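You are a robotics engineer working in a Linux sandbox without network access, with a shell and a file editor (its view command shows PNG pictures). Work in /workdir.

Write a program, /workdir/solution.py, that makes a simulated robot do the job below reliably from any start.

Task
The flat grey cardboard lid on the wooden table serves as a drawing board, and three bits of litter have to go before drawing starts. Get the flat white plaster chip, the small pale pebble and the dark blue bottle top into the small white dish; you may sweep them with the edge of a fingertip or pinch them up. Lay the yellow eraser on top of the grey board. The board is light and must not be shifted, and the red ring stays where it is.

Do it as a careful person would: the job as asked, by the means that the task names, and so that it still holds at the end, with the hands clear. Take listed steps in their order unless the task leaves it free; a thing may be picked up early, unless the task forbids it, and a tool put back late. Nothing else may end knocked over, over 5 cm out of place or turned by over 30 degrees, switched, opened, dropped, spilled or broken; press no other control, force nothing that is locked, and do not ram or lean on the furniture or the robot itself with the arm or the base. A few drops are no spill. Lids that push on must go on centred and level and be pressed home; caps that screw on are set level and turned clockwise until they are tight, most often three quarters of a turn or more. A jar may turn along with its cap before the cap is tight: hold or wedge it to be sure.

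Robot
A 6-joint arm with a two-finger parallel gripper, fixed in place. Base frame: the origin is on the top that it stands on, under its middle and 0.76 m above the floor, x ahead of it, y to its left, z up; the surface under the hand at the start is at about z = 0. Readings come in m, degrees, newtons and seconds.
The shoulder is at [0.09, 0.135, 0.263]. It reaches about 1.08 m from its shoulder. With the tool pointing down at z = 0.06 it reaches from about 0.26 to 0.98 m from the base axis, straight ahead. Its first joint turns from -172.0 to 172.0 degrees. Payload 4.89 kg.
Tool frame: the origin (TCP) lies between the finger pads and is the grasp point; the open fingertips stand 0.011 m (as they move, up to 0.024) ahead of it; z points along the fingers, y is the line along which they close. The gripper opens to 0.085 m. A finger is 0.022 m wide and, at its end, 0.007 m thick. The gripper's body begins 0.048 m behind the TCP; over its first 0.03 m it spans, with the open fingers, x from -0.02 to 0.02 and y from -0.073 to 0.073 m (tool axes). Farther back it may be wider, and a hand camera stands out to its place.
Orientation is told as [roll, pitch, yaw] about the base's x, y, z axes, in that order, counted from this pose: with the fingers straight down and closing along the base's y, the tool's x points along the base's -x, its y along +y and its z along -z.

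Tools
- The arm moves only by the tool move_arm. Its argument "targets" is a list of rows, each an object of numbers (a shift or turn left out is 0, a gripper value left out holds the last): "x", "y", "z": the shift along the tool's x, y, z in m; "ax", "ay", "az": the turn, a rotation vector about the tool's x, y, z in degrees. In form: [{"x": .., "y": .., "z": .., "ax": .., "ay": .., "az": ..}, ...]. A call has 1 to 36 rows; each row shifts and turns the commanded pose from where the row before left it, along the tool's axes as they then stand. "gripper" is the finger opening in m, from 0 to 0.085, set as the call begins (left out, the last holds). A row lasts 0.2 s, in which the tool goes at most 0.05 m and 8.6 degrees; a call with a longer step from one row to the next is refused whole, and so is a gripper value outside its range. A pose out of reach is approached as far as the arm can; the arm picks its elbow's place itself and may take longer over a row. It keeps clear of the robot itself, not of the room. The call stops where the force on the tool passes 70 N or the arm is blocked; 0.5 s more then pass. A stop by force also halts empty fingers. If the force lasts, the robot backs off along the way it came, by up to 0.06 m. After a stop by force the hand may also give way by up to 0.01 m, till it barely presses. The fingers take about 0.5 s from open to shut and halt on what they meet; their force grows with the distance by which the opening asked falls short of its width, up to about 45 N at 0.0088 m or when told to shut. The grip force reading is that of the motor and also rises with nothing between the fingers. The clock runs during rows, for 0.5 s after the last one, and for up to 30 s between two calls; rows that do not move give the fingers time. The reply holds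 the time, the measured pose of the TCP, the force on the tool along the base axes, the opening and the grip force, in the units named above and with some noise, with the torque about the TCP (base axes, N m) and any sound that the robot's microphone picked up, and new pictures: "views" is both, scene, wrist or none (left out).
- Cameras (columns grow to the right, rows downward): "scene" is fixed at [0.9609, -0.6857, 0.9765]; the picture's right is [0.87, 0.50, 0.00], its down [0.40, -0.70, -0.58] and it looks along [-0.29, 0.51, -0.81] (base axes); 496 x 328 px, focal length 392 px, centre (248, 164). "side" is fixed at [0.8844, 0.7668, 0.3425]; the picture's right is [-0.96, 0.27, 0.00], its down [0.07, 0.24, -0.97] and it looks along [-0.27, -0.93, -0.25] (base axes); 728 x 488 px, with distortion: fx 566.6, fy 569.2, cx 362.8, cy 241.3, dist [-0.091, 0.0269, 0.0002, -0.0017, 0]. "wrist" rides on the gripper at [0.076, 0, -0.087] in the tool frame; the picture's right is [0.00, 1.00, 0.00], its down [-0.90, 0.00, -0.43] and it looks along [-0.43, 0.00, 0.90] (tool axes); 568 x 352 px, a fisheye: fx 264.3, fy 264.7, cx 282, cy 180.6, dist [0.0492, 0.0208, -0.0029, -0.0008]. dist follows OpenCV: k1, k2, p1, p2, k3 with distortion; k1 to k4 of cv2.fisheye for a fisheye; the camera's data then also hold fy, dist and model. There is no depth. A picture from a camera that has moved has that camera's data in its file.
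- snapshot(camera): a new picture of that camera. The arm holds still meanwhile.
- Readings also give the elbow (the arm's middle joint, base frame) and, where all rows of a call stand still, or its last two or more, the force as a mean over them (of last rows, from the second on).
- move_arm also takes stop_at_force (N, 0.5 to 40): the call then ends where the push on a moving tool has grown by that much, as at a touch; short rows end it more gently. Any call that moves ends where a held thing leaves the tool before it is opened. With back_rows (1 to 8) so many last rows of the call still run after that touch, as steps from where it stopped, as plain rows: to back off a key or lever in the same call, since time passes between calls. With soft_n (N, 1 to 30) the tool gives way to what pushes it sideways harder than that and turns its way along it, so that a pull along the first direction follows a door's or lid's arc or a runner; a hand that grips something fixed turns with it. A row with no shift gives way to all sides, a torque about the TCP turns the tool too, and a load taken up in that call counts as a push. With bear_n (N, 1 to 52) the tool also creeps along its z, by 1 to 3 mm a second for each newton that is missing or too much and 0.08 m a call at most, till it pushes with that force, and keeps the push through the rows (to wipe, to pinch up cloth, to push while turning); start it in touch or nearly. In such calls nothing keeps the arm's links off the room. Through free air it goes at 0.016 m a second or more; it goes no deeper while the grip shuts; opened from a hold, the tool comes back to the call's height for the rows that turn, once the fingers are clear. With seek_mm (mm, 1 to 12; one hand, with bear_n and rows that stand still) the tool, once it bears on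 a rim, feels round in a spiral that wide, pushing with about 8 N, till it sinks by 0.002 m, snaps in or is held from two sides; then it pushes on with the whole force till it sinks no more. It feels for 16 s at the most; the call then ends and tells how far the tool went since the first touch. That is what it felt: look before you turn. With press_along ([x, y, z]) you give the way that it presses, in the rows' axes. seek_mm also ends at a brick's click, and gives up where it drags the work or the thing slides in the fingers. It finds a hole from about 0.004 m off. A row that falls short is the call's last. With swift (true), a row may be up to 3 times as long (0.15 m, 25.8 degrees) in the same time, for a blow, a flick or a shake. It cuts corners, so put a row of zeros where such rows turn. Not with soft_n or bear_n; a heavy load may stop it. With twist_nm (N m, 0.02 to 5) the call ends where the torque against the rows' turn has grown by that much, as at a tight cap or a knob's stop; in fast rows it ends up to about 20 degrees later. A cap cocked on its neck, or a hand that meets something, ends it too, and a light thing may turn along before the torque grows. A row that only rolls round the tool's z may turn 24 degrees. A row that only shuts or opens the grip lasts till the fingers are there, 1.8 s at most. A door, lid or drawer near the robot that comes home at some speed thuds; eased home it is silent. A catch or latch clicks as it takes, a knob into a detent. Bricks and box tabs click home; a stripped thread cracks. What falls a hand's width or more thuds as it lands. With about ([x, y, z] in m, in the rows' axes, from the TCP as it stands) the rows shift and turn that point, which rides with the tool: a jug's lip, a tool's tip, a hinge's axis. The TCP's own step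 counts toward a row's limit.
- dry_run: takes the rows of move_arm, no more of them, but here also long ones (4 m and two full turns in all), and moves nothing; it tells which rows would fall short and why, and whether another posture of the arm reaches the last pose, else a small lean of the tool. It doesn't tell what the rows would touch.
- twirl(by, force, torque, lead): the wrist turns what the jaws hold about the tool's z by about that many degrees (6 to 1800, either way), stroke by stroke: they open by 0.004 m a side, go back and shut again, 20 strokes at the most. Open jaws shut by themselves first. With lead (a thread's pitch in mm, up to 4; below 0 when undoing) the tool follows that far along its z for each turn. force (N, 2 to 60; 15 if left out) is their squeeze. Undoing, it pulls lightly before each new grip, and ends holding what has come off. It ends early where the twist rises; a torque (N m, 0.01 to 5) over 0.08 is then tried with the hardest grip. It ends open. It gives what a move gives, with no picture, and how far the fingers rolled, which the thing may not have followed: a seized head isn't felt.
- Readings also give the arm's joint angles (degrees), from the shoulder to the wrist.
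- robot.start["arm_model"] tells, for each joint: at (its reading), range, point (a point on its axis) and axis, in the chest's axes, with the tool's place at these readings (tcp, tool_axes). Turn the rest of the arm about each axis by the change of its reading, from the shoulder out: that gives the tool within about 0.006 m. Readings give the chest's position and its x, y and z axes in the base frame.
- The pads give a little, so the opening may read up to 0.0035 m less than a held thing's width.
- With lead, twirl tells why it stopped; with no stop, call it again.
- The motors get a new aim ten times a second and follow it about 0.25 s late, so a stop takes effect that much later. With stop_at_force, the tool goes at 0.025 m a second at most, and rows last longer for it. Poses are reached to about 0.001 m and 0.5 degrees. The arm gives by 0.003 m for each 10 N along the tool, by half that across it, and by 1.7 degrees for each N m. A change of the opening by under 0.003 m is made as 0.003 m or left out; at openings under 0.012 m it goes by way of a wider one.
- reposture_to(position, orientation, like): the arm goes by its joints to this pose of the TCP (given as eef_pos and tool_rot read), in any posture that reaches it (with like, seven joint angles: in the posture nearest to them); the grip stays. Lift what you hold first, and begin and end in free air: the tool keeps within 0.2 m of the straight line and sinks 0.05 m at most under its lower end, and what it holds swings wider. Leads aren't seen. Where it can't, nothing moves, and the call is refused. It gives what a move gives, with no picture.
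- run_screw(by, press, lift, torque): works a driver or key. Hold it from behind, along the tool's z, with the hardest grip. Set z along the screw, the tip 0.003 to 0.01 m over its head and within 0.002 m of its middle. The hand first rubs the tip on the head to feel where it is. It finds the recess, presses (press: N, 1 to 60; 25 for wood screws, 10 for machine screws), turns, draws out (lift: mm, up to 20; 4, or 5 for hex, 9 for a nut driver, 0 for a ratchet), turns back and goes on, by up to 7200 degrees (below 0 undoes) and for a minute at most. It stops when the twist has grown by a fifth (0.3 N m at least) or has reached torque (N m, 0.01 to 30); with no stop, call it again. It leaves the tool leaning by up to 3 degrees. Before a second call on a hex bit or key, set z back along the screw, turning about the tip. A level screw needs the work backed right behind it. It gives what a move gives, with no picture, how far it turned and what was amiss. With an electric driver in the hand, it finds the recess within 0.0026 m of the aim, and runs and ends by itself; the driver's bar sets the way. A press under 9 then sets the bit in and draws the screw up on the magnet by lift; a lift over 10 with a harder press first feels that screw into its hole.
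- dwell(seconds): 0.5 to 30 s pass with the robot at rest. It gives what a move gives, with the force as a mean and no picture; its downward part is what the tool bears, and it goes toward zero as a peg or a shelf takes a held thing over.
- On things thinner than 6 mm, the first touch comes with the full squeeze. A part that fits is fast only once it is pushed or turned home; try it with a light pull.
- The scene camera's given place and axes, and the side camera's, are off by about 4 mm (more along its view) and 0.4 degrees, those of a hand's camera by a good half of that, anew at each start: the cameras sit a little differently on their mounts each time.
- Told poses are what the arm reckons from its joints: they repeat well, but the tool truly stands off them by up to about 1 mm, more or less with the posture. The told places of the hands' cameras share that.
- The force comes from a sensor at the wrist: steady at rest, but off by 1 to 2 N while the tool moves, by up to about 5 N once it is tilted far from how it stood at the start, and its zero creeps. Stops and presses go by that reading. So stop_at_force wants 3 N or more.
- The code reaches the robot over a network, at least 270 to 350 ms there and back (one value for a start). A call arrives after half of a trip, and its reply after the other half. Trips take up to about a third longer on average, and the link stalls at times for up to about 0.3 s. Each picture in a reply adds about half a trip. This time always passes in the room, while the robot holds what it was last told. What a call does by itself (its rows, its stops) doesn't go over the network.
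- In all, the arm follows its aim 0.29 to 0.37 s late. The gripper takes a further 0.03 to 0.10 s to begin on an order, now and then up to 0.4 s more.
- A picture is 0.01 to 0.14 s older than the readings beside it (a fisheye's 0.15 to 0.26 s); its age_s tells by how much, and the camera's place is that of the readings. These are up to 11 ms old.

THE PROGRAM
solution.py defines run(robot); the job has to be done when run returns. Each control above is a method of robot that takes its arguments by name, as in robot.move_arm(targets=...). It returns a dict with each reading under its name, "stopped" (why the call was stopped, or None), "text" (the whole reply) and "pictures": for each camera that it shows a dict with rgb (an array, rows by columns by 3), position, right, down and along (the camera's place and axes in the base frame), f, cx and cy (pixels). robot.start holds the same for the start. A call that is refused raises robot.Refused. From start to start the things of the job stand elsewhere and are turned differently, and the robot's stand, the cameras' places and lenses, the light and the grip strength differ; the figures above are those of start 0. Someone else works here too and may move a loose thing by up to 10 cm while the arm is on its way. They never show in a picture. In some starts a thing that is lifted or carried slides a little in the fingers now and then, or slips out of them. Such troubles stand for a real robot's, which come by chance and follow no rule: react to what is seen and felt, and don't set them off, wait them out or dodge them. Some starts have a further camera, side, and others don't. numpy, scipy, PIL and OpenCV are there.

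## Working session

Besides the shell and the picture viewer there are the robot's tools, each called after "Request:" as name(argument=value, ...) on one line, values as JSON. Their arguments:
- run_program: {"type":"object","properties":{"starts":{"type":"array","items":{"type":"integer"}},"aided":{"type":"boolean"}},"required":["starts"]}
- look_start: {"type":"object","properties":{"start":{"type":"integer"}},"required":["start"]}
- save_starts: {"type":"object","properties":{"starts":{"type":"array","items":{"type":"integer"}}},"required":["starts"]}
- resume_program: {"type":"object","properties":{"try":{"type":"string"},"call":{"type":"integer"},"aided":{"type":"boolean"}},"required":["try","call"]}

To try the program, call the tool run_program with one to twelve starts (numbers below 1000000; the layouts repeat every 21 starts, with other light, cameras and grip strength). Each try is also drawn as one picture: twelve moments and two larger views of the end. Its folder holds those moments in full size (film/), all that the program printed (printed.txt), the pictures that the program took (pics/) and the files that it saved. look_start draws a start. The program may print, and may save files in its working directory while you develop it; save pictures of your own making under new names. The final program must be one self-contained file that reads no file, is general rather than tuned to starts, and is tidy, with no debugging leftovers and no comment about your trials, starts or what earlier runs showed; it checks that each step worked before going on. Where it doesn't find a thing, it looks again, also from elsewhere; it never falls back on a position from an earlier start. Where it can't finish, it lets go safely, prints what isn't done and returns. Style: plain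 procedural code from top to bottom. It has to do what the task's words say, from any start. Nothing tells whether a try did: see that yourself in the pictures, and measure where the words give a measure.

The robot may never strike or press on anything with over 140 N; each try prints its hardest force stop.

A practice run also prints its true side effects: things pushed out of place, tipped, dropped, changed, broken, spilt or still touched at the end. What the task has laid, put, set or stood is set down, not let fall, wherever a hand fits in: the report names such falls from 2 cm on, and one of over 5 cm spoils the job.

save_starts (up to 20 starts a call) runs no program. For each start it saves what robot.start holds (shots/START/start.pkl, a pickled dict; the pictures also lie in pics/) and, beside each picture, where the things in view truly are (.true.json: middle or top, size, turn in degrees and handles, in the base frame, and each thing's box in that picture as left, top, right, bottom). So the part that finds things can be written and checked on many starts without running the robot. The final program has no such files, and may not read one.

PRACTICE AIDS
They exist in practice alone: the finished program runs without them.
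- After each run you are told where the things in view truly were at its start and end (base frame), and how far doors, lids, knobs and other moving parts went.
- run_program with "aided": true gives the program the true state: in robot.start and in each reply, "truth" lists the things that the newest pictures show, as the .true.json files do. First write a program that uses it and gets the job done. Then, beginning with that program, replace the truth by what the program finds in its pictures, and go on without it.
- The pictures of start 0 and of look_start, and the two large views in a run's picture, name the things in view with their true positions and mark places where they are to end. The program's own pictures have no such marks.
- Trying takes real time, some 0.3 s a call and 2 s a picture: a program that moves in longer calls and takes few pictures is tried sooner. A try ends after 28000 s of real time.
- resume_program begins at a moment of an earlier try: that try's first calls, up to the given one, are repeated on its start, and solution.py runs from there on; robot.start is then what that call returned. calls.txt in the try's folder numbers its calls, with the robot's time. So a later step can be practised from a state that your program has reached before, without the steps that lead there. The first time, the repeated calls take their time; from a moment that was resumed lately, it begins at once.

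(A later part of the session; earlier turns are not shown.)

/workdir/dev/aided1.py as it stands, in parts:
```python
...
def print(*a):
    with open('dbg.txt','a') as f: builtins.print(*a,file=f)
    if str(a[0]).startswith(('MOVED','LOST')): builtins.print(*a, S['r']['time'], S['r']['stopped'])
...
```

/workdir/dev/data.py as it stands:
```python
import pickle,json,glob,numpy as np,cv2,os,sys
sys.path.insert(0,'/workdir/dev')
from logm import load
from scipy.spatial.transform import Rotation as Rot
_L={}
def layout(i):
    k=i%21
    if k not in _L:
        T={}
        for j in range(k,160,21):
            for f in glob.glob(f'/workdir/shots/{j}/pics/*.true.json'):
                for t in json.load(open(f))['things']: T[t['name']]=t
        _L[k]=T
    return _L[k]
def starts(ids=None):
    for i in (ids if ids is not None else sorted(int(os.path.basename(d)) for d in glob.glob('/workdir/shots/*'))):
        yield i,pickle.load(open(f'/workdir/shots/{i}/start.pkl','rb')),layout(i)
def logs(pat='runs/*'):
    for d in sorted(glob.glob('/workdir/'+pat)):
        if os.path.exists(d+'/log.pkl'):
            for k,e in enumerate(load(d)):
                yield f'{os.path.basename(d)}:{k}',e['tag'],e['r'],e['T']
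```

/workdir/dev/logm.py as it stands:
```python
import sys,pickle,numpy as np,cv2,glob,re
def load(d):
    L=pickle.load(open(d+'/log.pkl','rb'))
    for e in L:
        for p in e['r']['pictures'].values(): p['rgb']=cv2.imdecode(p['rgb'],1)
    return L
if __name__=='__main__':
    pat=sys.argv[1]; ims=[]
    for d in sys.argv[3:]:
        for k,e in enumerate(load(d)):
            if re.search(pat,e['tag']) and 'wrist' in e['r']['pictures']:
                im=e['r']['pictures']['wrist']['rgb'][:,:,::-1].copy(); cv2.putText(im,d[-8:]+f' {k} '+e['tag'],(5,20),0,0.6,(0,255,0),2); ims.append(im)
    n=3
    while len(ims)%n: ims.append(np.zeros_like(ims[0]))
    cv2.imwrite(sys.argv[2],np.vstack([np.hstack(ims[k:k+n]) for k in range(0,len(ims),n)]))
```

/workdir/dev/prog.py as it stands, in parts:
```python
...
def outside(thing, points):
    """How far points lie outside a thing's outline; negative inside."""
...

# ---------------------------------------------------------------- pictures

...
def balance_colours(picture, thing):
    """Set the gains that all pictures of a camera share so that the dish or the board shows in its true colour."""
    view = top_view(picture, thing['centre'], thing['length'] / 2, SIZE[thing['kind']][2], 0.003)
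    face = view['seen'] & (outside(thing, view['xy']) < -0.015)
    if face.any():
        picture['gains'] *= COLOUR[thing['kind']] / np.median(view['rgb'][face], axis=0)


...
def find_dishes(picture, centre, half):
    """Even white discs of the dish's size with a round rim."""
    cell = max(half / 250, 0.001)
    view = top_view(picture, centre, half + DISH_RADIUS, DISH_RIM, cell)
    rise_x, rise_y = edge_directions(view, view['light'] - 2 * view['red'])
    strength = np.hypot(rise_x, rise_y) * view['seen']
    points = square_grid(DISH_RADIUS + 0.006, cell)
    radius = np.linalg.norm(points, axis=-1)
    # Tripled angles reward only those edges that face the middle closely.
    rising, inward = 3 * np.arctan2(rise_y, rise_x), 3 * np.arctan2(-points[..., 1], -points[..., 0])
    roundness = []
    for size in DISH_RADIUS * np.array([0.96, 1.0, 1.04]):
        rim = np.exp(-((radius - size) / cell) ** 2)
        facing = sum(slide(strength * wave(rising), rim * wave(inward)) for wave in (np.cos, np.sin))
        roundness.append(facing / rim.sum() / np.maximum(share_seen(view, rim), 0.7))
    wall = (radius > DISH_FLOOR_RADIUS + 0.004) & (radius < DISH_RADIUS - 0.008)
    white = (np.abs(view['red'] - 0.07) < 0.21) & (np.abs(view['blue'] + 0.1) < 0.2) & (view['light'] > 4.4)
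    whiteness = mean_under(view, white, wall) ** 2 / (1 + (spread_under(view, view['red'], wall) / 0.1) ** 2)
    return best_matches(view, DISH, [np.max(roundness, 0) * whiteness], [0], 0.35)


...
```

View /workdir/runs/022_start1009/film.png

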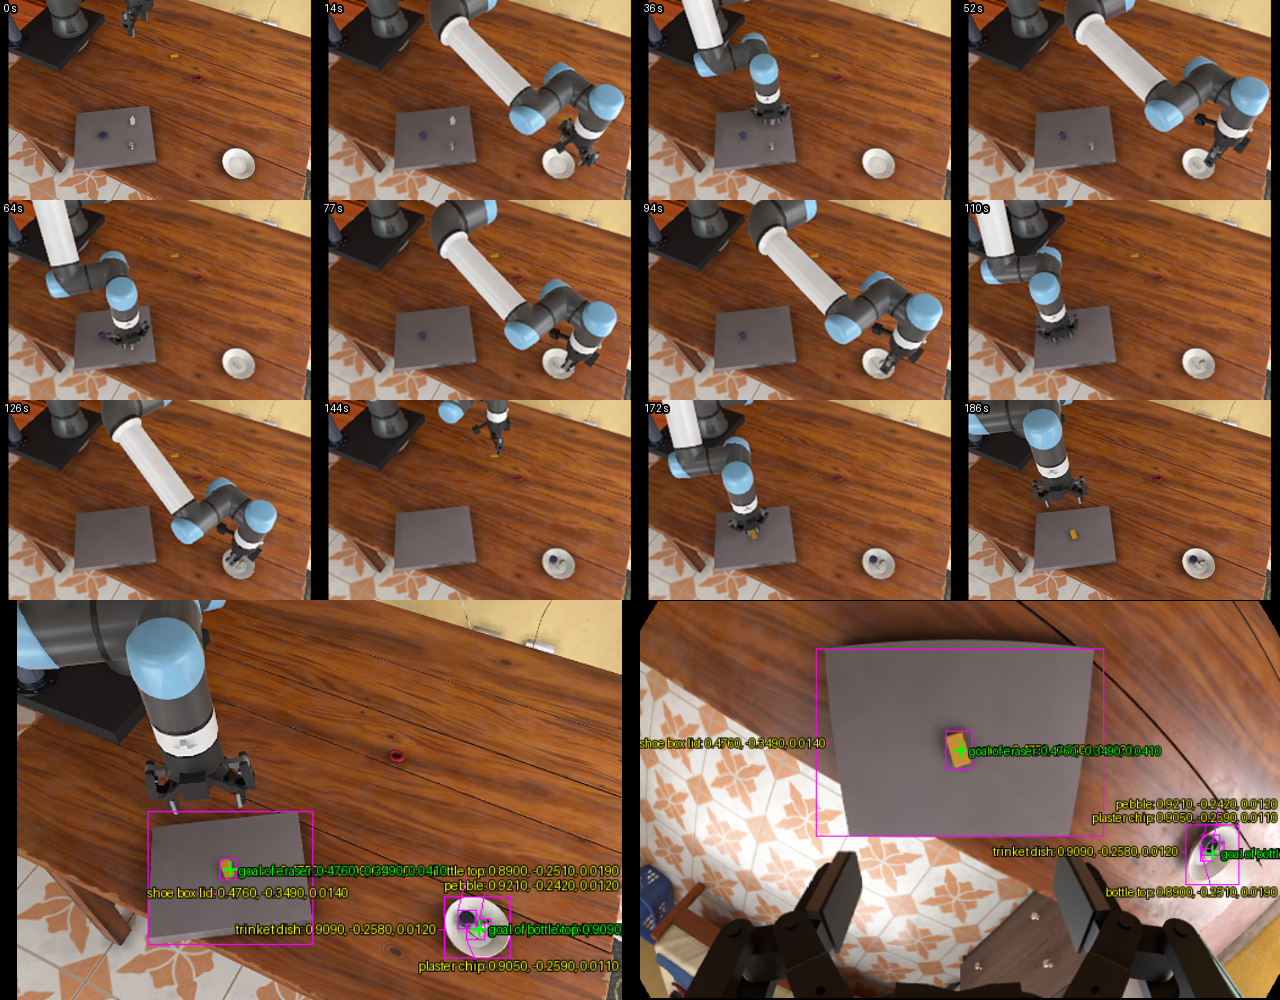

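```bash
cd /workdir/dev && python - <<'E'
s=open('prog.py').read()
def rep(a,b):
    global s
    assert s.count(a)==1,(s.count(a),a)
    s=s.replace(a,b)
rep('''    face = view['seen'] & (outside(thing, view['xy']) < -0.015)
''','''    burnt_out = (view['rgb'] > 245 * picture['gains']).any(-1)
    face = view['seen'] & ~burnt_out & (outside(thing, view['xy']) < -0.008)
''')
rep("(view['light'] > 4.4)","(view['light'] > 4.2)")
open('prog.py','w').write(s)
from data import *
import collections
C=collections.Counter()
for i,s,T in starts():
    for c,p in s['pictures'].items(): C[c,p.get('model'),'dist' in p,p['rgb'].shape]+=1
print(C)
E
time (python t_aug.py 1 0.2 0.09 -0.08 > a1.txt & python t_aug.py 1 0 0 0 > a2.txt; wait); grep -v ' 0/' a1.txt a2.txt
```

```text
Counter({('scene', None, False, (328, 496, 3)): 160, ('wrist', 'fisheye', True, (352, 568, 3)): 160, ('side', 'radial', True, (488, 728, 3)): 160})
a1.txt:== ['1', '0.2', '0.09', '-0.08'] 47 starts
a1.txt:close plaster chip B           1/104 [0.53  0.966 0.992] [2.4 6. ] ['021_519:14']
a1.txt:close plaster chip T           2/ 64 [0.779 0.823 0.998] [2.5 5.1] ['013_28:220', '013_28:230']
a1.txt:dish                          18/436 [0.352 0.504 0.713]  ['015_206:42', '021_505:26', '021_505:38', '021_505:46', '021_505:62', '021_505:74']
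a1.txt:in dish plaster chip          16/182   ['015_200:50', '015_200:70', '015_200:92', '021_503:46', '021_512:82', '021_512:102']
a1.txt:no false thing on board        2/755   ['015_204:52', '020_508:84']
a1.txt:not in dish plaster chip       6/ 19   ['020_510:84', '020_510:120', '020_510:122', '020_510:132', '020_510:228', '013_23:232']
a2.txt:== ['1', '0', '0', '0'] 47 starts
a2.txt:close plaster chip T           2/ 64 [0.769 0.798 0.998] [2.4 5.1] ['013_28:220', '013_28:230']
a2.txt:in dish plaster chip           2/189   ['020_506:118', '020_506:156']
a2.txt:no false thing on board        3/755   ['015_204:34', '015_204:52', '020_508:84']
real	4m51.459s
user	9m20.364s
sys	0m6.945s
```

```bash
cd /workdir && cp dev/prog.py solution.py && awk 'length>120{print FNR": "length}' solution.py; python -c "import solution"
```

```text
(no output)
```

Request:
run_program(starts=[1011,1020,1021,1022,1023,1024,1025,1026,1027,1028,2000,2001], aided=false)

```text
start 1011: the program ran to its end; ended at 202 s after 95 calls; force stops 0; side effects: none; picture: runs/023_start1011/film.png
truly, at the start (base frame, m): plaster chip middle [0.545, -0.426, 0.031], turned 23.0 degrees; trinket dish middle [0.64, -0.696, 0.012], turned -33.0 degrees; pebble middle [0.575, -0.524, 0.032], turned 23.0 degrees; bottle top middle [0.464, -0.516, 0.034], turned 23.0 degrees; eraser middle [0.64, -0.049, 0.005], turned 134.0 degrees; shoe box lid middle [0.501, -0.5, 0.014], turned 23.0 degrees
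truly, at the end (base frame, m): plaster chip middle [0.629, -0.703, 0.011], turned 39.0 degrees; trinket dish middle [0.64, -0.696, 0.012], turned -33.0 degrees; pebble middle [0.658, -0.696, 0.012], turned 88.0 degrees; bottle top middle [0.639, -0.678, 0.014], turned -10.0 degrees; eraser middle [0.502, -0.499, 0.033], turned 42.0 degrees; shoe box lid middle [0.501, -0.5, 0.014], turned 23.0 degrees; curtain ring middle [0.713, -0.302, 0.005], turned -45.0 degrees
Done: the litter is in the dish and the eraser lies on the board.

start 1020: the program ran to its end; ended at 191 s after 95 calls; force stops 0; side effects: none; picture: runs/023_start1020/film.png
truly, at the start (base frame, m): plaster chip middle [0.442, -0.491, 0.031], turned 155.0 degrees; trinket dish middle [0.652, -0.109, 0.012], turned 45.0 degrees; pebble middle [0.495, -0.403, 0.032], turned 155.0 degrees; bottle top middle [0.563, -0.492, 0.034], turned 155.0 degrees; eraser middle [0.287, -0.512, 0.005], turned 55.0 degrees; shoe box lid middle [0.527, -0.475, 0.014], turned 155.0 degrees; curtain ring middle [0.267, -0.2, 0.005], turned 90.0 degrees
truly, at the end (base frame, m): plaster chip middle [0.655, -0.121, 0.011], turned -100.0 degrees; trinket dish middle [0.652, -0.109, 0.012], turned 45.0 degrees; pebble middle [0.665, -0.097, 0.012], turned -44.0 degrees; bottle top middle [0.64, -0.094, 0.014], turned 156.0 degrees; eraser middle [0.528, -0.474, 0.033], turned 45.0 degrees; shoe box lid middle [0.527, -0.475, 0.014], turned 155.0 degrees; curtain ring middle [0.267, -0.2, 0.005], turned 90.0 degrees
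Done: the litter is in the dish and the eraser lies on the board.

start 1021: the program ran to its end; ended at 199 s after 95 calls; force stops 0; side effects: none; picture: runs/023_start1021/film.png
truly, at the start (base frame, m): plaster chip middle [0.676, -0.637, 0.031], turned -76.0 degrees; trinket dish middle [0.715, -0.194, 0.012], turned 27.0 degrees; pebble middle [0.574, -0.651, 0.032], turned -76.0 degrees; bottle top middle [0.6, -0.542, 0.034], turned -76.0 degrees; eraser middle [0.264, -0.572, 0.005], turned 123.0 degrees; shoe box lid middle [0.61, -0.581, 0.014], turned -76.0 degrees
truly, at the end (base frame, m): plaster chip middle [0.714, -0.206, 0.011], turned -107.0 degrees; trinket dish middle [0.715, -0.194, 0.012], turned 27.0 degrees; pebble middle [0.728, -0.184, 0.012], turned -51.0 degrees; bottle top middle [0.698, -0.18, 0.016], turned -81.0 degrees; eraser middle [0.609, -0.581, 0.033], turned 44.0 degrees; shoe box lid middle [0.61, -0.581, 0.014], turned -76.0 degrees; curtain ring middle [0.36, -0.384, 0.005], turned 90.0 degrees
Done: the litter is in the dish and the eraser lies on the board.

start 1022: the program ran to its end; ended at 203 s after 95 calls; force stops 0; side effects: none; picture: runs/023_start1022/film.png
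truly, at the start (base frame, m): plaster chip middle [0.376, -0.479, 0.031], turned 146.0 degrees; trinket dish middle [0.267, -0.264, 0.012], turned -22.0 degrees; pebble middle [0.442, -0.401, 0.032], turned 146.0 degrees; bottle top middle [0.496, -0.499, 0.034], turned 146.0 degrees; eraser middle [-0.001, -0.632, 0.005], turned 46.0 degrees; shoe box lid middle [0.462, -0.477, 0.014], turned 146.0 degrees; curtain ring middle [0.053, -0.463, 0.005], turned 135.0 degrees
truly, at the end (base frame, m): plaster chip middle [0.259, -0.273, 0.011], turned -143.0 degrees; trinket dish middle [0.267, -0.264, 0.012], turned -22.0 degrees; pebble middle [0.281, -0.262, 0.012], turned -85.0 degrees; bottle top middle [0.266, -0.244, 0.014], turned 95.0 degrees; eraser middle [0.462, -0.475, 0.033], turned 40.0 degrees; shoe box lid middle [0.463, -0.477, 0.014], turned 146.0 degrees
Done: the litter is in the dish and the eraser lies on the board.

start 1023: the program ran to its end; ended at 201 s after 95 calls; force stops 0; side effects: none; picture: runs/023_start1023/film.png
truly, at the start (base frame, m): plaster chip middle [0.459, -0.399, 0.031], turned 19.0 degrees; trinket dish middle [0.665, -0.369, 0.012], turned 86.0 degrees; pebble middle [0.48, -0.499, 0.032], turned 19.0 degrees; bottle top middle [0.37, -0.482, 0.034], turned 19.0 degrees; eraser middle [0.638, 0.021, 0.005], turned -31.0 degrees; shoe box lid middle [0.408, -0.469, 0.014], turned 19.0 degrees
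truly, at the end (base frame, m): plaster chip middle [0.658, -0.38, 0.011], turned 59.0 degrees; trinket dish middle [0.665, -0.369, 0.012], turned 86.0 degrees; pebble middle [0.685, -0.364, 0.012], turned 114.0 degrees; bottle top middle [0.658, -0.35, 0.014], turned 8.0 degrees; eraser middle [0.407, -0.467, 0.033], turned -144.0 degrees; shoe box lid middle [0.408, -0.469, 0.014], turned 19.0 degrees
Done: the litter is in the dish and the eraser lies on the board.

start 1024: the program ran to its end; ended at 198 s after 95 calls; force stops 0; side effects: none; picture: runs/023_start1024/film.png
truly, at the start (base frame, m): plaster chip middle [0.323, -0.447, 0.031], turned 23.0 degrees; trinket dish middle [0.706, -0.583, 0.012], turned -143.0 degrees; pebble middle [0.352, -0.545, 0.032], turned 23.0 degrees; bottle top middle [0.241, -0.537, 0.034], turned 23.0 degrees; eraser middle [0.477, -0.222, 0.005], turned 31.0 degrees; shoe box lid middle [0.278, -0.521, 0.014], turned 23.0 degrees; curtain ring middle [0.55, -0.228, 0.005], turned 0.0 degrees
truly, at the end (base frame, m): plaster chip middle [0.697, -0.594, 0.011], turned 48.0 degrees; trinket dish middle [0.706, -0.583, 0.012], turned -143.0 degrees; pebble middle [0.722, -0.581, 0.012], turned 97.0 degrees; bottle top middle [0.698, -0.566, 0.014], turned 31.0 degrees; eraser middle [0.278, -0.519, 0.033], turned 23.0 degrees; shoe box lid middle [0.278, -0.521, 0.014], turned 23.0 degrees
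Done: the litter is in the dish and the eraser lies on the board.

start 1025: the program ran to its end; ended at 200 s after 95 calls; force stops 0; side effects: none; picture: runs/023_start1025/film.png
truly, at the start (base frame, m): plaster chip middle [0.601, -0.672, 0.031], turned -110.0 degrees; trinket dish middle [0.607, -0.051, 0.012], turned 46.0 degrees; pebble middle [0.51, -0.626, 0.032], turned -110.0 degrees; bottle top middle [0.592, -0.55, 0.034], turned -110.0 degrees; eraser middle [0.181, -0.542, 0.005], turned -38.0 degrees; shoe box lid middle [0.578, -0.588, 0.014], turned -110.0 degrees; curtain ring middle [0.31, -0.207, 0.005], turned 90.0 degrees
truly, at the end (base frame, m): plaster chip middle [0.612, -0.063, 0.011], turned -97.0 degrees; trinket dish middle [0.607, -0.051, 0.012], turned 46.0 degrees; pebble middle [0.615, -0.037, 0.012], turned -30.0 degrees; bottle top middle [0.589, -0.042, 0.016], turned -85.0 degrees; eraser middle [0.577, -0.588, 0.033], turned 41.0 degrees; shoe box lid middle [0.578, -0.588, 0.014], turned -110.0 degrees
Done: the litter is in the dish and the eraser lies on the board.

start 1026: the program ran to its end; ended at 201 s after 95 calls; force stops 0; side effects: none; picture: runs/023_start1026/film.png
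truly, at the start (base frame, m): plaster chip middle [0.319, -0.351, 0.031], turned 174.0 degrees; trinket dish middle [0.613, -0.672, 0.012], turned -22.0 degrees; pebble middle [0.341, -0.251, 0.032], turned 174.0 degrees; bottle top middle [0.434, -0.312, 0.034], turned 174.0 degrees; eraser middle [0.522, -0.031, 0.005], turned 12.0 degrees; shoe box lid middle [0.395, -0.308, 0.014], turned 174.0 degrees
truly, at the end (base frame, m): plaster chip middle [0.605, -0.682, 0.011], turned -141.0 degrees; trinket dish middle [0.613, -0.672, 0.012], turned -22.0 degrees; pebble middle [0.63, -0.669, 0.012], turned -77.0 degrees; bottle top middle [0.61, -0.652, 0.016], turned 142.0 degrees; eraser middle [0.394, -0.306, 0.033], turned 48.0 degrees; shoe box lid middle [0.395, -0.308, 0.014], turned 174.0 degrees; curtain ring middle [0.675, -0.264, 0.005], turned -45.0 degrees
Done: the litter is in the dish and the eraser lies on the board.

start 1027: the program ran to its end; ended at 204 s after 95 calls; force stops 0; side effects: none; picture: runs/023_start1027/film.png
truly, at the start (base frame, m): plaster chip middle [0.412, -0.299, 0.031], turned -56.0 degrees; trinket dish middle [0.675, -0.691, 0.012], turned -128.0 degrees; pebble middle [0.321, -0.347, 0.032], turned -56.0 degrees; bottle top middle [0.308, -0.236, 0.034], turned -56.0 degrees; eraser middle [0.43, -0.078, 0.005], turned 66.0 degrees; shoe box lid middle [0.33, -0.269, 0.014], turned -56.0 degrees
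truly, at the end (base frame, m): plaster chip middle [0.667, -0.702, 0.011], turned -140.0 degrees; trinket dish middle [0.675, -0.691, 0.012], turned -128.0 degrees; pebble middle [0.693, -0.691, 0.012], turned 94.0 degrees; bottle top middle [0.67, -0.671, 0.016], turned -82.0 degrees; eraser middle [0.329, -0.268, 0.033], turned 45.0 degrees; shoe box lid middle [0.33, -0.269, 0.014], turned -56.0 degrees
Done: the litter is in the dish and the eraser lies on the board.

start 1028: the program ran to its end; ended at 192 s after 95 calls; force stops 0; side effects: none; picture: runs/023_start1028/film.png
truly, at the start (base frame, m): plaster chip middle [0.554, -0.29, 0.031], turned -27.0 degrees; trinket dish middle [0.596, -0.523, 0.012], turned -44.0 degrees; pebble middle [0.497, -0.375, 0.032], turned -27.0 degrees; bottle top middle [0.433, -0.284, 0.034], turned -27.0 degrees; eraser middle [0.647, 0.212, 0.005], turned 142.0 degrees; shoe box lid middle [0.468, -0.302, 0.014], turned -27.0 degrees
truly, at the end (base frame, m): plaster chip middle [0.588, -0.532, 0.011], turned 45.0 degrees; trinket dish middle [0.596, -0.523, 0.012], turned -44.0 degrees; pebble middle [0.615, -0.523, 0.012], turned 95.0 degrees; bottle top middle [0.594, -0.504, 0.014], turned -68.0 degrees; eraser middle [0.466, -0.303, 0.033], turned 53.0 degrees; shoe box lid middle [0.468, -0.303, 0.014], turned -27.0 degrees; curtain ring middle [0.713, -0.135, 0.005], turned -45.0 degrees
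Done: the litter is in the dish and the eraser lies on the board.

start 2000: the program ran to its end; ended at 193 s after 95 calls; force stops 0; side effects: none; picture: runs/023_start2000/film.png
truly, at the start (base frame, m): plaster chip middle [0.808, -0.047, 0.031], turned 74.0 degrees; trinket dish middle [0.54, 0.146, 0.012], turned 94.0 degrees; pebble middle [0.903, -0.086, 0.032], turned 74.0 degrees; bottle top middle [0.826, -0.167, 0.034], turned 74.0 degrees; eraser middle [0.513, -0.312, 0.005], turned 114.0 degrees; shoe box lid middle [0.837, -0.129, 0.014], turned 74.0 degrees; curtain ring middle [0.516, -0.149, 0.005], turned 135.0 degrees
truly, at the end (base frame, m): plaster chip middle [0.544, 0.134, 0.011], turned 105.0 degrees; trinket dish middle [0.541, 0.146, 0.012], turned 94.0 degrees; pebble middle [0.548, 0.163, 0.012], turned 153.0 degrees; bottle top middle [0.523, 0.154, 0.014], turned 66.0 degrees; eraser middle [0.839, -0.128, 0.033], turned 81.0 degrees; shoe box lid middle [0.837, -0.129, 0.014], turned 74.0 degrees; curtain ring middle [0.516, -0.149, 0.005], turned 135.0 degrees
Done: the litter is in the dish and the eraser lies on the board.

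start 2001: the program ran to its end; ended at 192 s after 95 calls; force stops 0; side effects: none; picture: runs/023_start2001/film.png
truly, at the start (base frame, m): plaster chip middle [0.436, -0.261, 0.031], turned -45.0 degrees; trinket dish middle [0.488, -0.404, 0.012], turned 136.0 degrees; pebble middle [0.356, -0.325, 0.032], turned -45.0 degrees; bottle top middle [0.322, -0.218, 0.034], turned -45.0 degrees; eraser middle [0.586, -0.025, 0.005], turned -95.0 degrees; shoe box lid middle [0.35, -0.247, 0.014], turned -45.0 degrees; curtain ring middle [0.607, -0.197, 0.005], turned -45.0 degrees
truly, at the end (base frame, m): plaster chip middle [0.481, -0.416, 0.011], turned -132.0 degrees; trinket dish middle [0.488, -0.404, 0.012], turned 136.0 degrees; pebble middle [0.505, -0.403, 0.012], turned 95.0 degrees; bottle top middle [0.485, -0.386, 0.014], turned -72.0 degrees; eraser middle [0.349, -0.246, 0.033], turned -130.0 degrees; shoe box lid middle [0.35, -0.247, 0.014], turned -45.0 degrees; curtain ring middle [0.607, -0.197, 0.005], turned -45.0 degrees
Done: the litter is in the dish and the eraser lies on the board.
```

Request:
run_program(starts=[31001,42002,53003,64004,75005,86006,97007,108008,119009,130010,141011,152012], aided=false)

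```text
start 31001: the program ran to its end; ended at 196 s after 95 calls; force stops 0; side effects: none; picture: runs/024_start31001/film.png
truly, at the start (base frame, m): plaster chip middle [0.808, -0.047, 0.031], turned 74.0 degrees; trinket dish middle [0.54, 0.146, 0.012], turned 94.0 degrees; pebble middle [0.903, -0.086, 0.032], turned 74.0 degrees; bottle top middle [0.826, -0.167, 0.034], turned 74.0 degrees; eraser middle [0.513, -0.312, 0.005], turned 114.0 degrees; shoe box lid middle [0.837, -0.129, 0.014], turned 74.0 degrees; curtain ring middle [0.516, -0.149, 0.005], turned 135.0 degrees
truly, at the end (base frame, m): plaster chip middle [0.542, 0.134, 0.011], turned 105.0 degrees; trinket dish middle [0.54, 0.146, 0.012], turned 94.0 degrees; pebble middle [0.547, 0.163, 0.012], turned 153.0 degrees; bottle top middle [0.522, 0.153, 0.014], turned 69.0 degrees; eraser middle [0.835, -0.127, 0.033], turned 81.0 degrees; shoe box lid middle [0.837, -0.129, 0.014], turned 74.0 degrees; curtain ring middle [0.516, -0.149, 0.005], turned 135.0 degrees
Done: the litter is in the dish and the eraser lies on the board.

start 42002: the program ran to its end; ended at 198 s after 95 calls; force stops 0; side effects: none; picture: runs/024_start42002/film.png
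truly, at the start (base frame, m): plaster chip middle [0.477, -0.516, 0.031], turned 56.0 degrees; trinket dish middle [0.487, -0.229, 0.012], turned 100.0 degrees; pebble middle [0.555, -0.583, 0.032], turned 56.0 degrees; bottle top middle [0.457, -0.636, 0.034], turned 56.0 degrees; eraser middle [0.217, -0.812, 0.005], turned -39.0 degrees; shoe box lid middle [0.479, -0.603, 0.014], turned 56.0 degrees; curtain ring middle [0.26, -0.417, 0.005], turned 90.0 degrees
truly, at the end (base frame, m): plaster chip middle [0.478, -0.239, 0.011], turned 60.0 degrees; trinket dish middle [0.487, -0.229, 0.012], turned 100.0 degrees; pebble middle [0.503, -0.225, 0.012], turned 108.0 degrees; bottle top middle [0.482, -0.209, 0.014], turned 41.0 degrees; eraser middle [0.478, -0.602, 0.033], turned 35.0 degrees; shoe box lid middle [0.479, -0.603, 0.014], turned 56.0 degrees; curtain ring middle [0.26, -0.417, 0.005], turned 90.0 degrees
Done: the litter is in the dish and the eraser lies on the board.

start 53003: the program ran to its end; ended at 188 s after 95 calls; force stops 0; side effects: none; picture: runs/024_start53003/film.png
truly, at the start (base frame, m): plaster chip middle [0.554, -0.29, 0.031], turned -27.0 degrees; trinket dish middle [0.596, -0.523, 0.012], turned -44.0 degrees; pebble middle [0.497, -0.375, 0.032], turned -27.0 degrees; bottle top middle [0.433, -0.284, 0.034], turned -27.0 degrees; eraser middle [0.647, 0.212, 0.005], turned 142.0 degrees; shoe box lid middle [0.468, -0.302, 0.014], turned -27.0 degrees
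truly, at the end (base frame, m): plaster chip middle [0.586, -0.531, 0.011], turned 44.0 degrees; trinket dish middle [0.596, -0.523, 0.012], turned -45.0 degrees; pebble middle [0.614, -0.524, 0.012], turned 94.0 degrees; bottle top middle [0.594, -0.503, 0.014], turned -68.0 degrees; eraser middle [0.469, -0.299, 0.033], turned 53.0 degrees; shoe box lid middle [0.468, -0.303, 0.014], turned -27.0 degrees; curtain ring middle [0.713, -0.135, 0.005], turned -45.0 degrees
Done: the litter is in the dish and the eraser lies on the board.

start 64004: the program ran to its end; ended at 263 s after 125 calls; force stops 0; side effects: none; picture: runs/024_start64004/film.png
truly, at the start (base frame, m): plaster chip middle [0.602, -0.671, 0.031], turned -110.0 degrees; trinket dish middle [0.607, -0.051, 0.012], turned 46.0 degrees; pebble middle [0.51, -0.626, 0.032], turned -110.0 degrees; bottle top middle [0.592, -0.55, 0.034], turned -110.0 degrees; eraser middle [0.181, -0.542, 0.005], turned -38.0 degrees; shoe box lid middle [0.578, -0.588, 0.014], turned -110.0 degrees
truly, at the end (base frame, m): plaster chip middle [0.605, -0.063, 0.011], turned 82.0 degrees; trinket dish middle [0.608, -0.051, 0.012], turned 45.0 degrees; pebble middle [0.62, -0.04, 0.012], turned -41.0 degrees; bottle top middle [0.594, -0.036, 0.014], turned -105.0 degrees; eraser middle [0.579, -0.589, 0.033], turned 42.0 degrees; shoe box lid middle [0.578, -0.588, 0.014], turned -110.0 degrees
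The plaster chip slipped out of the fingers.
The plaster chip slipped out of the fingers.
Done: the litter is in the dish and the eraser lies on the board.

start 75005: the program ran to its end; ended at 191 s after 95 calls; force stops 0; side effects: none; picture: runs/024_start75005/film.png
truly, at the start (base frame, m): plaster chip middle [0.376, -0.479, 0.031], turned 146.0 degrees; trinket dish middle [0.267, -0.264, 0.012], turned -22.0 degrees; pebble middle [0.442, -0.401, 0.032], turned 146.0 degrees; bottle top middle [0.496, -0.499, 0.034], turned 146.0 degrees; eraser middle [-0.001, -0.632, 0.005], turned 46.0 degrees; shoe box lid middle [0.462, -0.477, 0.014], turned 146.0 degrees
truly, at the end (base frame, m): plaster chip middle [0.255, -0.273, 0.011], turned -140.0 degrees; trinket dish middle [0.267, -0.264, 0.012], turned -22.0 degrees; pebble middle [0.279, -0.266, 0.012], turned -90.0 degrees; bottle top middle [0.269, -0.243, 0.014], turned 100.0 degrees; eraser middle [0.461, -0.477, 0.033], turned 40.0 degrees; shoe box lid middle [0.462, -0.477, 0.014], turned 146.0 degrees
Done: the litter is in the dish and the eraser lies on the board.

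start 86006: the program ran to its end; ended at 196 s after 95 calls; force stops 0; side effects: none; picture: runs/024_start86006/film.png
truly, at the start (base frame, m): plaster chip middle [0.417, -0.059, 0.031], turned 168.0 degrees; trinket dish middle [0.773, 0.008, 0.012], turned -138.0 degrees; pebble middle [0.449, 0.038, 0.032], turned 168.0 degrees; bottle top middle [0.535, -0.032, 0.034], turned 168.0 degrees; eraser middle [0.499, 0.339, 0.005], turned 57.0 degrees; shoe box lid middle [0.496, -0.024, 0.014], turned 168.0 degrees
truly, at the end (base frame, m): plaster chip middle [0.772, -0.007, 0.011], turned 89.0 degrees; trinket dish middle [0.773, 0.008, 0.012], turned -138.0 degrees; pebble middle [0.786, 0.02, 0.012], turned 139.0 degrees; bottle top middle [0.758, 0.017, 0.014], turned 150.0 degrees; eraser middle [0.494, -0.023, 0.033], turned -93.0 degrees; shoe box lid middle [0.496, -0.024, 0.014], turned 168.0 degrees; curtain ring middle [0.476, 0.29, 0.005], turned 0.0 degrees
Done: the litter is in the dish and the eraser lies on the board.

start 97007: the program ran to its end; ended at 194 s after 95 calls; force stops 0; side effects: none; picture: runs/024_start97007/film.png
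truly, at the start (base frame, m): plaster chip middle [0.311, -0.39, 0.031], turned -173.0 degrees; trinket dish middle [0.606, -0.473, 0.012], turned 155.0 degrees; pebble middle [0.311, -0.288, 0.032], turned -173.0 degrees; bottle top middle [0.415, -0.327, 0.034], turned -173.0 degrees; eraser middle [0.598, -0.243, 0.005], turned 143.0 degrees; shoe box lid middle [0.375, -0.332, 0.014], turned -173.0 degrees; curtain ring middle [0.666, -0.256, 0.005], turned -45.0 degrees
truly, at the end (base frame, m): plaster chip middle [0.603, -0.485, 0.011], turned -134.0 degrees; trinket dish middle [0.606, -0.473, 0.012], turned 154.0 degrees; pebble middle [0.621, -0.468, 0.012], turned -63.0 degrees; bottle top middle [0.601, -0.454, 0.016], turned 163.0 degrees; eraser middle [0.374, -0.332, 0.033], turned -136.0 degrees; shoe box lid middle [0.375, -0.332, 0.014], turned -173.0 degrees; curtain ring middle [0.666, -0.256, 0.005], turned -45.0 degrees
Done: the litter is in the dish and the eraser lies on the board.

start 108008: the program ran to its end; ended at 188 s after 95 calls; force stops 0; side effects: none; picture: runs/024_start108008/film.png
truly, at the start (base frame, m): plaster chip middle [0.808, -0.047, 0.031], turned 74.0 degrees; trinket dish middle [0.54, 0.146, 0.012], turned 94.0 degrees; pebble middle [0.903, -0.086, 0.032], turned 74.0 degrees; bottle top middle [0.826, -0.167, 0.034], turned 74.0 degrees; eraser middle [0.513, -0.312, 0.005], turned 114.0 degrees; shoe box lid middle [0.837, -0.129, 0.014], turned 74.0 degrees; curtain ring middle [0.516, -0.149, 0.005], turned 135.0 degrees
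truly, at the end (base frame, m): plaster chip middle [0.544, 0.133, 0.011], turned 108.0 degrees; trinket dish middle [0.54, 0.146, 0.012], turned 94.0 degrees; pebble middle [0.548, 0.16, 0.012], turned 153.0 degrees; bottle top middle [0.523, 0.151, 0.014], turned 70.0 degrees; eraser middle [0.839, -0.13, 0.033], turned 80.0 degrees; shoe box lid middle [0.837, -0.129, 0.014], turned 74.0 degrees; curtain ring middle [0.516, -0.149, 0.005], turned 135.0 degrees
Done: the litter is in the dish and the eraser lies on the board.

start 119009: the program ran to its end; ended at 195 s after 95 calls; force stops 0; side effects: none; picture: runs/024_start119009/film.png
truly, at the start (base frame, m): plaster chip middle [0.477, -0.516, 0.031], turned 56.0 degrees; trinket dish middle [0.487, -0.229, 0.012], turned 100.0 degrees; pebble middle [0.555, -0.583, 0.032], turned 56.0 degrees; bottle top middle [0.457, -0.636, 0.034], turned 56.0 degrees; eraser middle [0.217, -0.812, 0.005], turned -39.0 degrees; shoe box lid middle [0.479, -0.603, 0.014], turned 56.0 degrees; curtain ring middle [0.26, -0.417, 0.005], turned 90.0 degrees
truly, at the end (base frame, m): plaster chip middle [0.481, -0.238, 0.011], turned 61.0 degrees; trinket dish middle [0.487, -0.229, 0.012], turned 100.0 degrees; pebble middle [0.503, -0.222, 0.012], turned 109.0 degrees; bottle top middle [0.479, -0.211, 0.014], turned 50.0 degrees; eraser middle [0.477, -0.602, 0.033], turned 35.0 degrees; shoe box lid middle [0.479, -0.603, 0.014], turned 56.0 degrees; curtain ring middle [0.26, -0.417, 0.005], turned 90.0 degrees
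Done: the litter is in the dish and the eraser lies on the board.

start 130010: the program ran to its end; ended at 196 s after 95 calls; force stops 0; side effects: none; picture: runs/024_start130010/film.png
truly, at the start (base frame, m): plaster chip middle [0.554, -0.29, 0.031], turned -27.0 degrees; trinket dish middle [0.596, -0.523, 0.012], turned -44.0 degrees; pebble middle [0.497, -0.375, 0.032], turned -27.0 degrees; bottle top middle [0.433, -0.284, 0.034], turned -27.0 degrees; eraser middle [0.647, 0.212, 0.005], turned 142.0 degrees; shoe box lid middle [0.468, -0.302, 0.014], turned -27.0 degrees
truly, at the end (base frame, m): plaster chip middle [0.586, -0.53, 0.011], turned 49.0 degrees; trinket dish middle [0.596, -0.523, 0.012], turned -44.0 degrees; pebble middle [0.614, -0.524, 0.012], turned 100.0 degrees; bottle top middle [0.593, -0.503, 0.014], turned -68.0 degrees; eraser middle [0.468, -0.301, 0.033], turned 53.0 degrees; shoe box lid middle [0.468, -0.302, 0.014], turned -27.0 degrees; curtain ring middle [0.713, -0.135, 0.005], turned -45.0 degrees
Done: the litter is in the dish and the eraser lies on the board.

start 141011: the program ran to its end; ended at 208 s after 95 calls; force stops 0; side effects: none; picture: runs/024_start141011/film.png
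truly, at the start (base frame, m): plaster chip middle [0.601, -0.672, 0.031], turned -110.0 degrees; trinket dish middle [0.607, -0.051, 0.012], turned 46.0 degrees; pebble middle [0.51, -0.626, 0.032], turned -110.0 degrees; bottle top middle [0.592, -0.55, 0.034], turned -110.0 degrees; eraser middle [0.181, -0.542, 0.005], turned -38.0 degrees; shoe box lid middle [0.578, -0.588, 0.014], turned -110.0 degrees
truly, at the end (base frame, m): plaster chip middle [0.608, -0.064, 0.011], turned -95.0 degrees; trinket dish middle [0.607, -0.051, 0.012], turned 46.0 degrees; pebble middle [0.617, -0.04, 0.012], turned -46.0 degrees; bottle top middle [0.593, -0.038, 0.014], turned -104.0 degrees; eraser middle [0.577, -0.589, 0.033], turned 41.0 degrees; shoe box lid middle [0.578, -0.588, 0.014], turned -110.0 degrees
Done: the litter is in the dish and the eraser lies on the board.

start 152012: the program ran to its end; ended at 196 s after 95 calls; force stops 0; side effects: none; picture: runs/024_start152012/film.png
truly, at the start (base frame, m): plaster chip middle [0.376, -0.479, 0.031], turned 146.0 degrees; trinket dish middle [0.267, -0.264, 0.012], turned -22.0 degrees; pebble middle [0.442, -0.401, 0.032], turned 146.0 degrees; bottle top middle [0.496, -0.499, 0.034], turned 146.0 degrees; eraser middle [-0.001, -0.632, 0.005], turned 46.0 degrees; shoe box lid middle [0.462, -0.477, 0.014], turned 146.0 degrees; curtain ring middle [0.053, -0.463, 0.005], turned 135.0 degrees
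truly, at the end (base frame, m): plaster chip middle [0.26, -0.274, 0.011], turned -144.0 degrees; trinket dish middle [0.267, -0.264, 0.012], turned -22.0 degrees; pebble middle [0.282, -0.265, 0.012], turned -91.0 degrees; bottle top middle [0.267, -0.245, 0.014], turned 110.0 degrees; eraser middle [0.462, -0.475, 0.033], turned 40.0 degrees; shoe box lid middle [0.462, -0.477, 0.014], turned 146.0 degrees
Done: the litter is in the dish and the eraser lies on the board.
```

Request:
run_program(starts=[7000,7001,7002,7003,7004,7005,7006,7007,7008,7009,7010,7011], aided=false)

```text
start 7000: the program ran to its end; ended at 199 s after 95 calls; force stops 0; side effects: none; picture: runs/025_start7000/film.png
truly, at the start (base frame, m): plaster chip middle [0.562, -0.174, 0.031], turned -45.0 degrees; trinket dish middle [0.432, -0.415, 0.012], turned -77.0 degrees; pebble middle [0.482, -0.238, 0.032], turned -45.0 degrees; bottle top middle [0.448, -0.131, 0.034], turned -45.0 degrees; eraser middle [0.564, 0.036, 0.005], turned 159.0 degrees; shoe box lid middle [0.477, -0.16, 0.014], turned -45.0 degrees; curtain ring middle [0.717, -0.131, 0.005], turned -45.0 degrees
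truly, at the end (base frame, m): plaster chip middle [0.423, -0.427, 0.011], turned -140.0 degrees; trinket dish middle [0.432, -0.415, 0.012], turned -77.0 degrees; pebble middle [0.445, -0.415, 0.012], turned -82.0 degrees; bottle top middle [0.43, -0.397, 0.014], turned -118.0 degrees; eraser middle [0.474, -0.162, 0.033], turned 69.0 degrees; shoe box lid middle [0.477, -0.16, 0.014], turned -45.0 degrees; curtain ring middle [0.717, -0.131, 0.005], turned -45.0 degrees
Done: the litter is in the dish and the eraser lies on the board.

start 7001: the program ran to its end; ended at 199 s after 95 calls; force stops 0; side effects: none; picture: runs/025_start7001/film.png
truly, at the start (base frame, m): plaster chip middle [0.312, -0.39, 0.031], turned -173.0 degrees; trinket dish middle [0.606, -0.473, 0.012], turned 155.0 degrees; pebble middle [0.311, -0.287, 0.032], turned -173.0 degrees; bottle top middle [0.415, -0.327, 0.034], turned -173.0 degrees; eraser middle [0.598, -0.242, 0.005], turned 143.0 degrees; shoe box lid middle [0.376, -0.331, 0.014], turned -173.0 degrees; curtain ring middle [0.666, -0.256, 0.005], turned -45.0 degrees
truly, at the end (base frame, m): plaster chip middle [0.599, -0.483, 0.011], turned -131.0 degrees; trinket dish middle [0.606, -0.473, 0.012], turned 155.0 degrees; pebble middle [0.623, -0.47, 0.012], turned -74.0 degrees; bottle top middle [0.602, -0.454, 0.014], turned 154.0 degrees; eraser middle [0.374, -0.33, 0.033], turned -136.0 degrees; shoe box lid middle [0.376, -0.332, 0.014], turned -173.0 degrees; curtain ring middle [0.666, -0.256, 0.005], turned -45.0 degrees
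Done: the litter is in the dish and the eraser lies on the board.

start 7002: the program ran to its end; ended at 202 s after 95 calls; force stops 0; side effects: none; picture: runs/025_start7002/film.png
truly, at the start (base frame, m): plaster chip middle [0.544, -0.448, 0.031], turned -36.0 degrees; trinket dish middle [0.792, -0.448, 0.012], turned 168.0 degrees; pebble middle [0.475, -0.524, 0.032], turned -36.0 degrees; bottle top middle [0.425, -0.425, 0.034], turned -36.0 degrees; eraser middle [0.712, -0.182, 0.005], turned 56.0 degrees; shoe box lid middle [0.457, -0.448, 0.014], turned -36.0 degrees; curtain ring middle [0.65, -0.083, 0.005], turned 0.0 degrees
truly, at the end (base frame, m): plaster chip middle [0.783, -0.459, 0.011], turned 57.0 degrees; trinket dish middle [0.792, -0.448, 0.012], turned 168.0 degrees; pebble middle [0.807, -0.445, 0.012], turned 107.0 degrees; bottle top middle [0.785, -0.429, 0.014], turned -51.0 degrees; eraser middle [0.455, -0.447, 0.033], turned 42.0 degrees; shoe box lid middle [0.457, -0.448, 0.014], turned -36.0 degrees
Done: the litter is in the dish and the eraser lies on the board.

start 7003: the program ran to its end; ended at 195 s after 95 calls; force stops 0; side effects: none; picture: runs/025_start7003/film.png
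truly, at the start (base frame, m): plaster chip middle [0.812, -0.131, 0.031], turned -144.0 degrees; trinket dish middle [0.568, 0.244, 0.012], turned 160.0 degrees; pebble middle [0.761, -0.042, 0.032], turned -144.0 degrees; bottle top middle [0.872, -0.025, 0.034], turned -144.0 degrees; eraser middle [0.39, -0.286, 0.005], turned -151.0 degrees; shoe box lid middle [0.839, -0.049, 0.014], turned -144.0 degrees; curtain ring middle [0.46, -0.035, 0.005], turned 135.0 degrees
truly, at the end (base frame, m): plaster chip middle [0.576, 0.232, 0.011], turned -65.0 degrees; trinket dish middle [0.568, 0.244, 0.012], turned 160.0 degrees; pebble middle [0.572, 0.256, 0.012], turned -9.0 degrees; bottle top middle [0.548, 0.244, 0.014], turned -141.0 degrees; eraser middle [0.839, -0.05, 0.033], turned -94.0 degrees; shoe box lid middle [0.839, -0.049, 0.014], turned -144.0 degrees
Done: the litter is in the dish and the eraser lies on the board.

start 7004: the program ran to its end; ended at 198 s after 95 calls; force stops 0; side effects: none; picture: runs/025_start7004/film.png
truly, at the start (base frame, m): plaster chip middle [0.417, -0.059, 0.031], turned 168.0 degrees; trinket dish middle [0.773, 0.008, 0.012], turned -138.0 degrees; pebble middle [0.449, 0.038, 0.032], turned 168.0 degrees; bottle top middle [0.535, -0.032, 0.034], turned 168.0 degrees; eraser middle [0.499, 0.339, 0.005], turned 57.0 degrees; shoe box lid middle [0.496, -0.024, 0.014], turned 168.0 degrees; curtain ring middle [0.476, 0.29, 0.005], turned 0.0 degrees
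truly, at the end (base frame, m): plaster chip middle [0.771, -0.004, 0.011], turned 90.0 degrees; trinket dish middle [0.773, 0.008, 0.012], turned -138.0 degrees; pebble middle [0.784, 0.022, 0.012], turned 137.0 degrees; bottle top middle [0.758, 0.02, 0.014], turned 141.0 degrees; eraser middle [0.492, -0.023, 0.033], turned -93.0 degrees; shoe box lid middle [0.496, -0.024, 0.014], turned 168.0 degrees; curtain ring middle [0.476, 0.29, 0.005], turned 0.0 degrees
Done: the litter is in the dish and the eraser lies on the board.

start 7005: the program ran to its end; ended at 213 s after 95 calls; force stops 0; side effects: none; picture: runs/025_start7005/film.png
truly, at the start (base frame, m): plaster chip middle [0.442, -0.491, 0.031], turned 155.0 degrees; trinket dish middle [0.652, -0.109, 0.012], turned 45.0 degrees; pebble middle [0.495, -0.403, 0.032], turned 155.0 degrees; bottle top middle [0.563, -0.492, 0.034], turned 155.0 degrees; eraser middle [0.287, -0.512, 0.005], turned 55.0 degrees; shoe box lid middle [0.527, -0.475, 0.014], turned 155.0 degrees; curtain ring middle [0.267, -0.2, 0.005], turned 90.0 degrees
truly, at the end (base frame, m): plaster chip middle [0.651, -0.121, 0.011], turned -102.0 degrees; trinket dish middle [0.652, -0.109, 0.012], turned 45.0 degrees; pebble middle [0.664, -0.1, 0.012], turned -55.0 degrees; bottle top middle [0.641, -0.092, 0.014], turned 146.0 degrees; eraser middle [0.528, -0.475, 0.033], turned 44.0 degrees; shoe box lid middle [0.527, -0.475, 0.014], turned 155.0 degrees; curtain ring middle [0.267, -0.2, 0.005], turned 90.0 degrees
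Done: the litter is in the dish and the eraser lies on the board.

start 7006: the program ran to its end; ended at 204 s after 95 calls; force stops 0; side effects: none; picture: runs/025_start7006/film.png
truly, at the start (base frame, m): plaster chip middle [0.676, -0.637, 0.031], turned -76.0 degrees; trinket dish middle [0.715, -0.194, 0.012], turned 27.0 degrees; pebble middle [0.575, -0.65, 0.032], turned -76.0 degrees; bottle top middle [0.601, -0.542, 0.034], turned -76.0 degrees; eraser middle [0.264, -0.572, 0.005], turned 123.0 degrees; shoe box lid middle [0.61, -0.581, 0.014], turned -76.0 degrees; charging cable middle [-0.369, -0.395, 0.077]; curtain ring middle [0.36, -0.384, 0.005], turned 90.0 degrees
truly, at the end (base frame, m): plaster chip middle [0.713, -0.206, 0.011], turned -106.0 degrees; trinket dish middle [0.715, -0.194, 0.012], turned 27.0 degrees; pebble middle [0.727, -0.185, 0.012], turned -49.0 degrees; bottle top middle [0.707, -0.177, 0.014], turned -84.0 degrees; eraser middle [0.61, -0.574, 0.033], turned 44.0 degrees; shoe box lid middle [0.61, -0.581, 0.014], turned -76.0 degrees; curtain ring middle [0.36, -0.384, 0.005], turned 90.0 degrees
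Done: the litter is in the dish and the eraser lies on the board.

start 7007: the program ran to its end; ended at 196 s after 95 calls; force stops 0; side effects: none; picture: runs/025_start7007/film.png
truly, at the start (base frame, m): plaster chip middle [0.376, -0.479, 0.031], turned 146.0 degrees; trinket dish middle [0.267, -0.264, 0.012], turned -22.0 degrees; pebble middle [0.442, -0.401, 0.032], turned 146.0 degrees; bottle top middle [0.496, -0.499, 0.034], turned 146.0 degrees; eraser middle [-0.001, -0.632, 0.005], turned 46.0 degrees; shoe box lid middle [0.462, -0.477, 0.014], turned 146.0 degrees; curtain ring middle [0.053, -0.463, 0.005], turned 135.0 degrees
truly, at the end (base frame, m): plaster chip middle [0.259, -0.273, 0.011], turned -142.0 degrees; trinket dish middle [0.267, -0.264, 0.012], turned -22.0 degrees; pebble middle [0.282, -0.264, 0.012], turned -85.0 degrees; bottle top middle [0.267, -0.245, 0.014], turned 109.0 degrees; eraser middle [0.462, -0.478, 0.033], turned 41.0 degrees; shoe box lid middle [0.462, -0.477, 0.014], turned 146.0 degrees
Done: the litter is in the dish and the eraser lies on the board.

start 7008: the program ran to its end; ended at 195 s after 95 calls; force stops 0; side effects: none; picture: runs/025_start7008/film.png
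truly, at the start (base frame, m): plaster chip middle [0.459, -0.399, 0.031], turned 19.0 degrees; trinket dish middle [0.665, -0.369, 0.012], turned 86.0 degrees; pebble middle [0.48, -0.499, 0.032], turned 19.0 degrees; bottle top middle [0.37, -0.482, 0.034], turned 19.0 degrees; eraser middle [0.638, 0.021, 0.005], turned -31.0 degrees; shoe box lid middle [0.408, -0.469, 0.014], turned 19.0 degrees
truly, at the end (base frame, m): plaster chip middle [0.657, -0.38, 0.011], turned 59.0 degrees; trinket dish middle [0.665, -0.369, 0.012], turned 86.0 degrees; pebble middle [0.683, -0.363, 0.012], turned 106.0 degrees; bottle top middle [0.659, -0.351, 0.014], turned 10.0 degrees; eraser middle [0.408, -0.466, 0.033], turned -143.0 degrees; shoe box lid middle [0.408, -0.469, 0.014], turned 19.0 degrees
Done: the litter is in the dish and the eraser lies on the board.

start 7009: the program ran to its end; ended at 201 s after 95 calls; force stops 0; side effects: none; picture: runs/025_start7009/film.png
truly, at the start (base frame, m): plaster chip middle [0.323, -0.447, 0.031], turned 23.0 degrees; trinket dish middle [0.706, -0.583, 0.012], turned -143.0 degrees; pebble middle [0.352, -0.545, 0.032], turned 23.0 degrees; bottle top middle [0.241, -0.537, 0.034], turned 23.0 degrees; eraser middle [0.477, -0.222, 0.005], turned 31.0 degrees; shoe box lid middle [0.278, -0.521, 0.014], turned 23.0 degrees; curtain ring middle [0.55, -0.228, 0.005], turned 0.0 degrees
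truly, at the end (base frame, m): plaster chip middle [0.699, -0.591, 0.011], turned 46.0 degrees; trinket dish middle [0.706, -0.583, 0.012], turned -143.0 degrees; pebble middle [0.725, -0.579, 0.012], turned 96.0 degrees; bottle top middle [0.704, -0.563, 0.014], turned 21.0 degrees; eraser middle [0.278, -0.517, 0.033], turned 23.0 degrees; shoe box lid middle [0.278, -0.521, 0.014], turned 23.0 degrees
Done: the litter is in the dish and the eraser lies on the board.

start 7010: the program ran to its end; ended at 211 s after 95 calls; force stops 0; side effects: none; picture: runs/025_start7010/film.png
truly, at the start (base frame, m): plaster chip middle [0.602, -0.671, 0.031], turned -110.0 degrees; trinket dish middle [0.607, -0.051, 0.012], turned 46.0 degrees; pebble middle [0.51, -0.626, 0.032], turned -110.0 degrees; bottle top middle [0.592, -0.55, 0.034], turned -110.0 degrees; eraser middle [0.181, -0.542, 0.005], turned -38.0 degrees; shoe box lid middle [0.578, -0.588, 0.014], turned -110.0 degrees; curtain ring middle [0.31, -0.207, 0.005], turned 90.0 degrees
truly, at the end (base frame, m): plaster chip middle [0.609, -0.065, 0.011], turned -97.0 degrees; trinket dish middle [0.607, -0.051, 0.012], turned 46.0 degrees; pebble middle [0.618, -0.042, 0.012], turned -48.0 degrees; bottle top middle [0.593, -0.039, 0.014], turned -113.0 degrees; eraser middle [0.581, -0.591, 0.033], turned 42.0 degrees; shoe box lid middle [0.578, -0.588, 0.014], turned -110.0 degrees
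Done: the litter is in the dish and the eraser lies on the board.

start 7011: the program ran to its end; ended at 197 s after 95 calls; force stops 0; side effects: none; picture: runs/025_start7011/film.png
truly, at the start (base frame, m): plaster chip middle [0.319, -0.351, 0.031], turned 174.0 degrees; trinket dish middle [0.613, -0.672, 0.012], turned -22.0 degrees; pebble middle [0.341, -0.251, 0.032], turned 174.0 degrees; bottle top middle [0.434, -0.312, 0.034], turned 174.0 degrees; eraser middle [0.522, -0.031, 0.005], turned 12.0 degrees; shoe box lid middle [0.395, -0.308, 0.014], turned 174.0 degrees; curtain ring middle [0.675, -0.264, 0.005], turned -45.0 degrees
truly, at the end (base frame, m): plaster chip middle [0.607, -0.683, 0.011], turned -140.0 degrees; trinket dish middle [0.613, -0.672, 0.012], turned -22.0 degrees; pebble middle [0.629, -0.669, 0.012], turned -74.0 degrees; bottle top middle [0.609, -0.654, 0.016], turned 142.0 degrees; eraser middle [0.396, -0.309, 0.033], turned 47.0 degrees; shoe box lid middle [0.395, -0.308, 0.014], turned 174.0 degrees; curtain ring middle [0.675, -0.264, 0.005], turned -45.0 degrees
Done: the litter is in the dish and the eraser lies on the board.
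```

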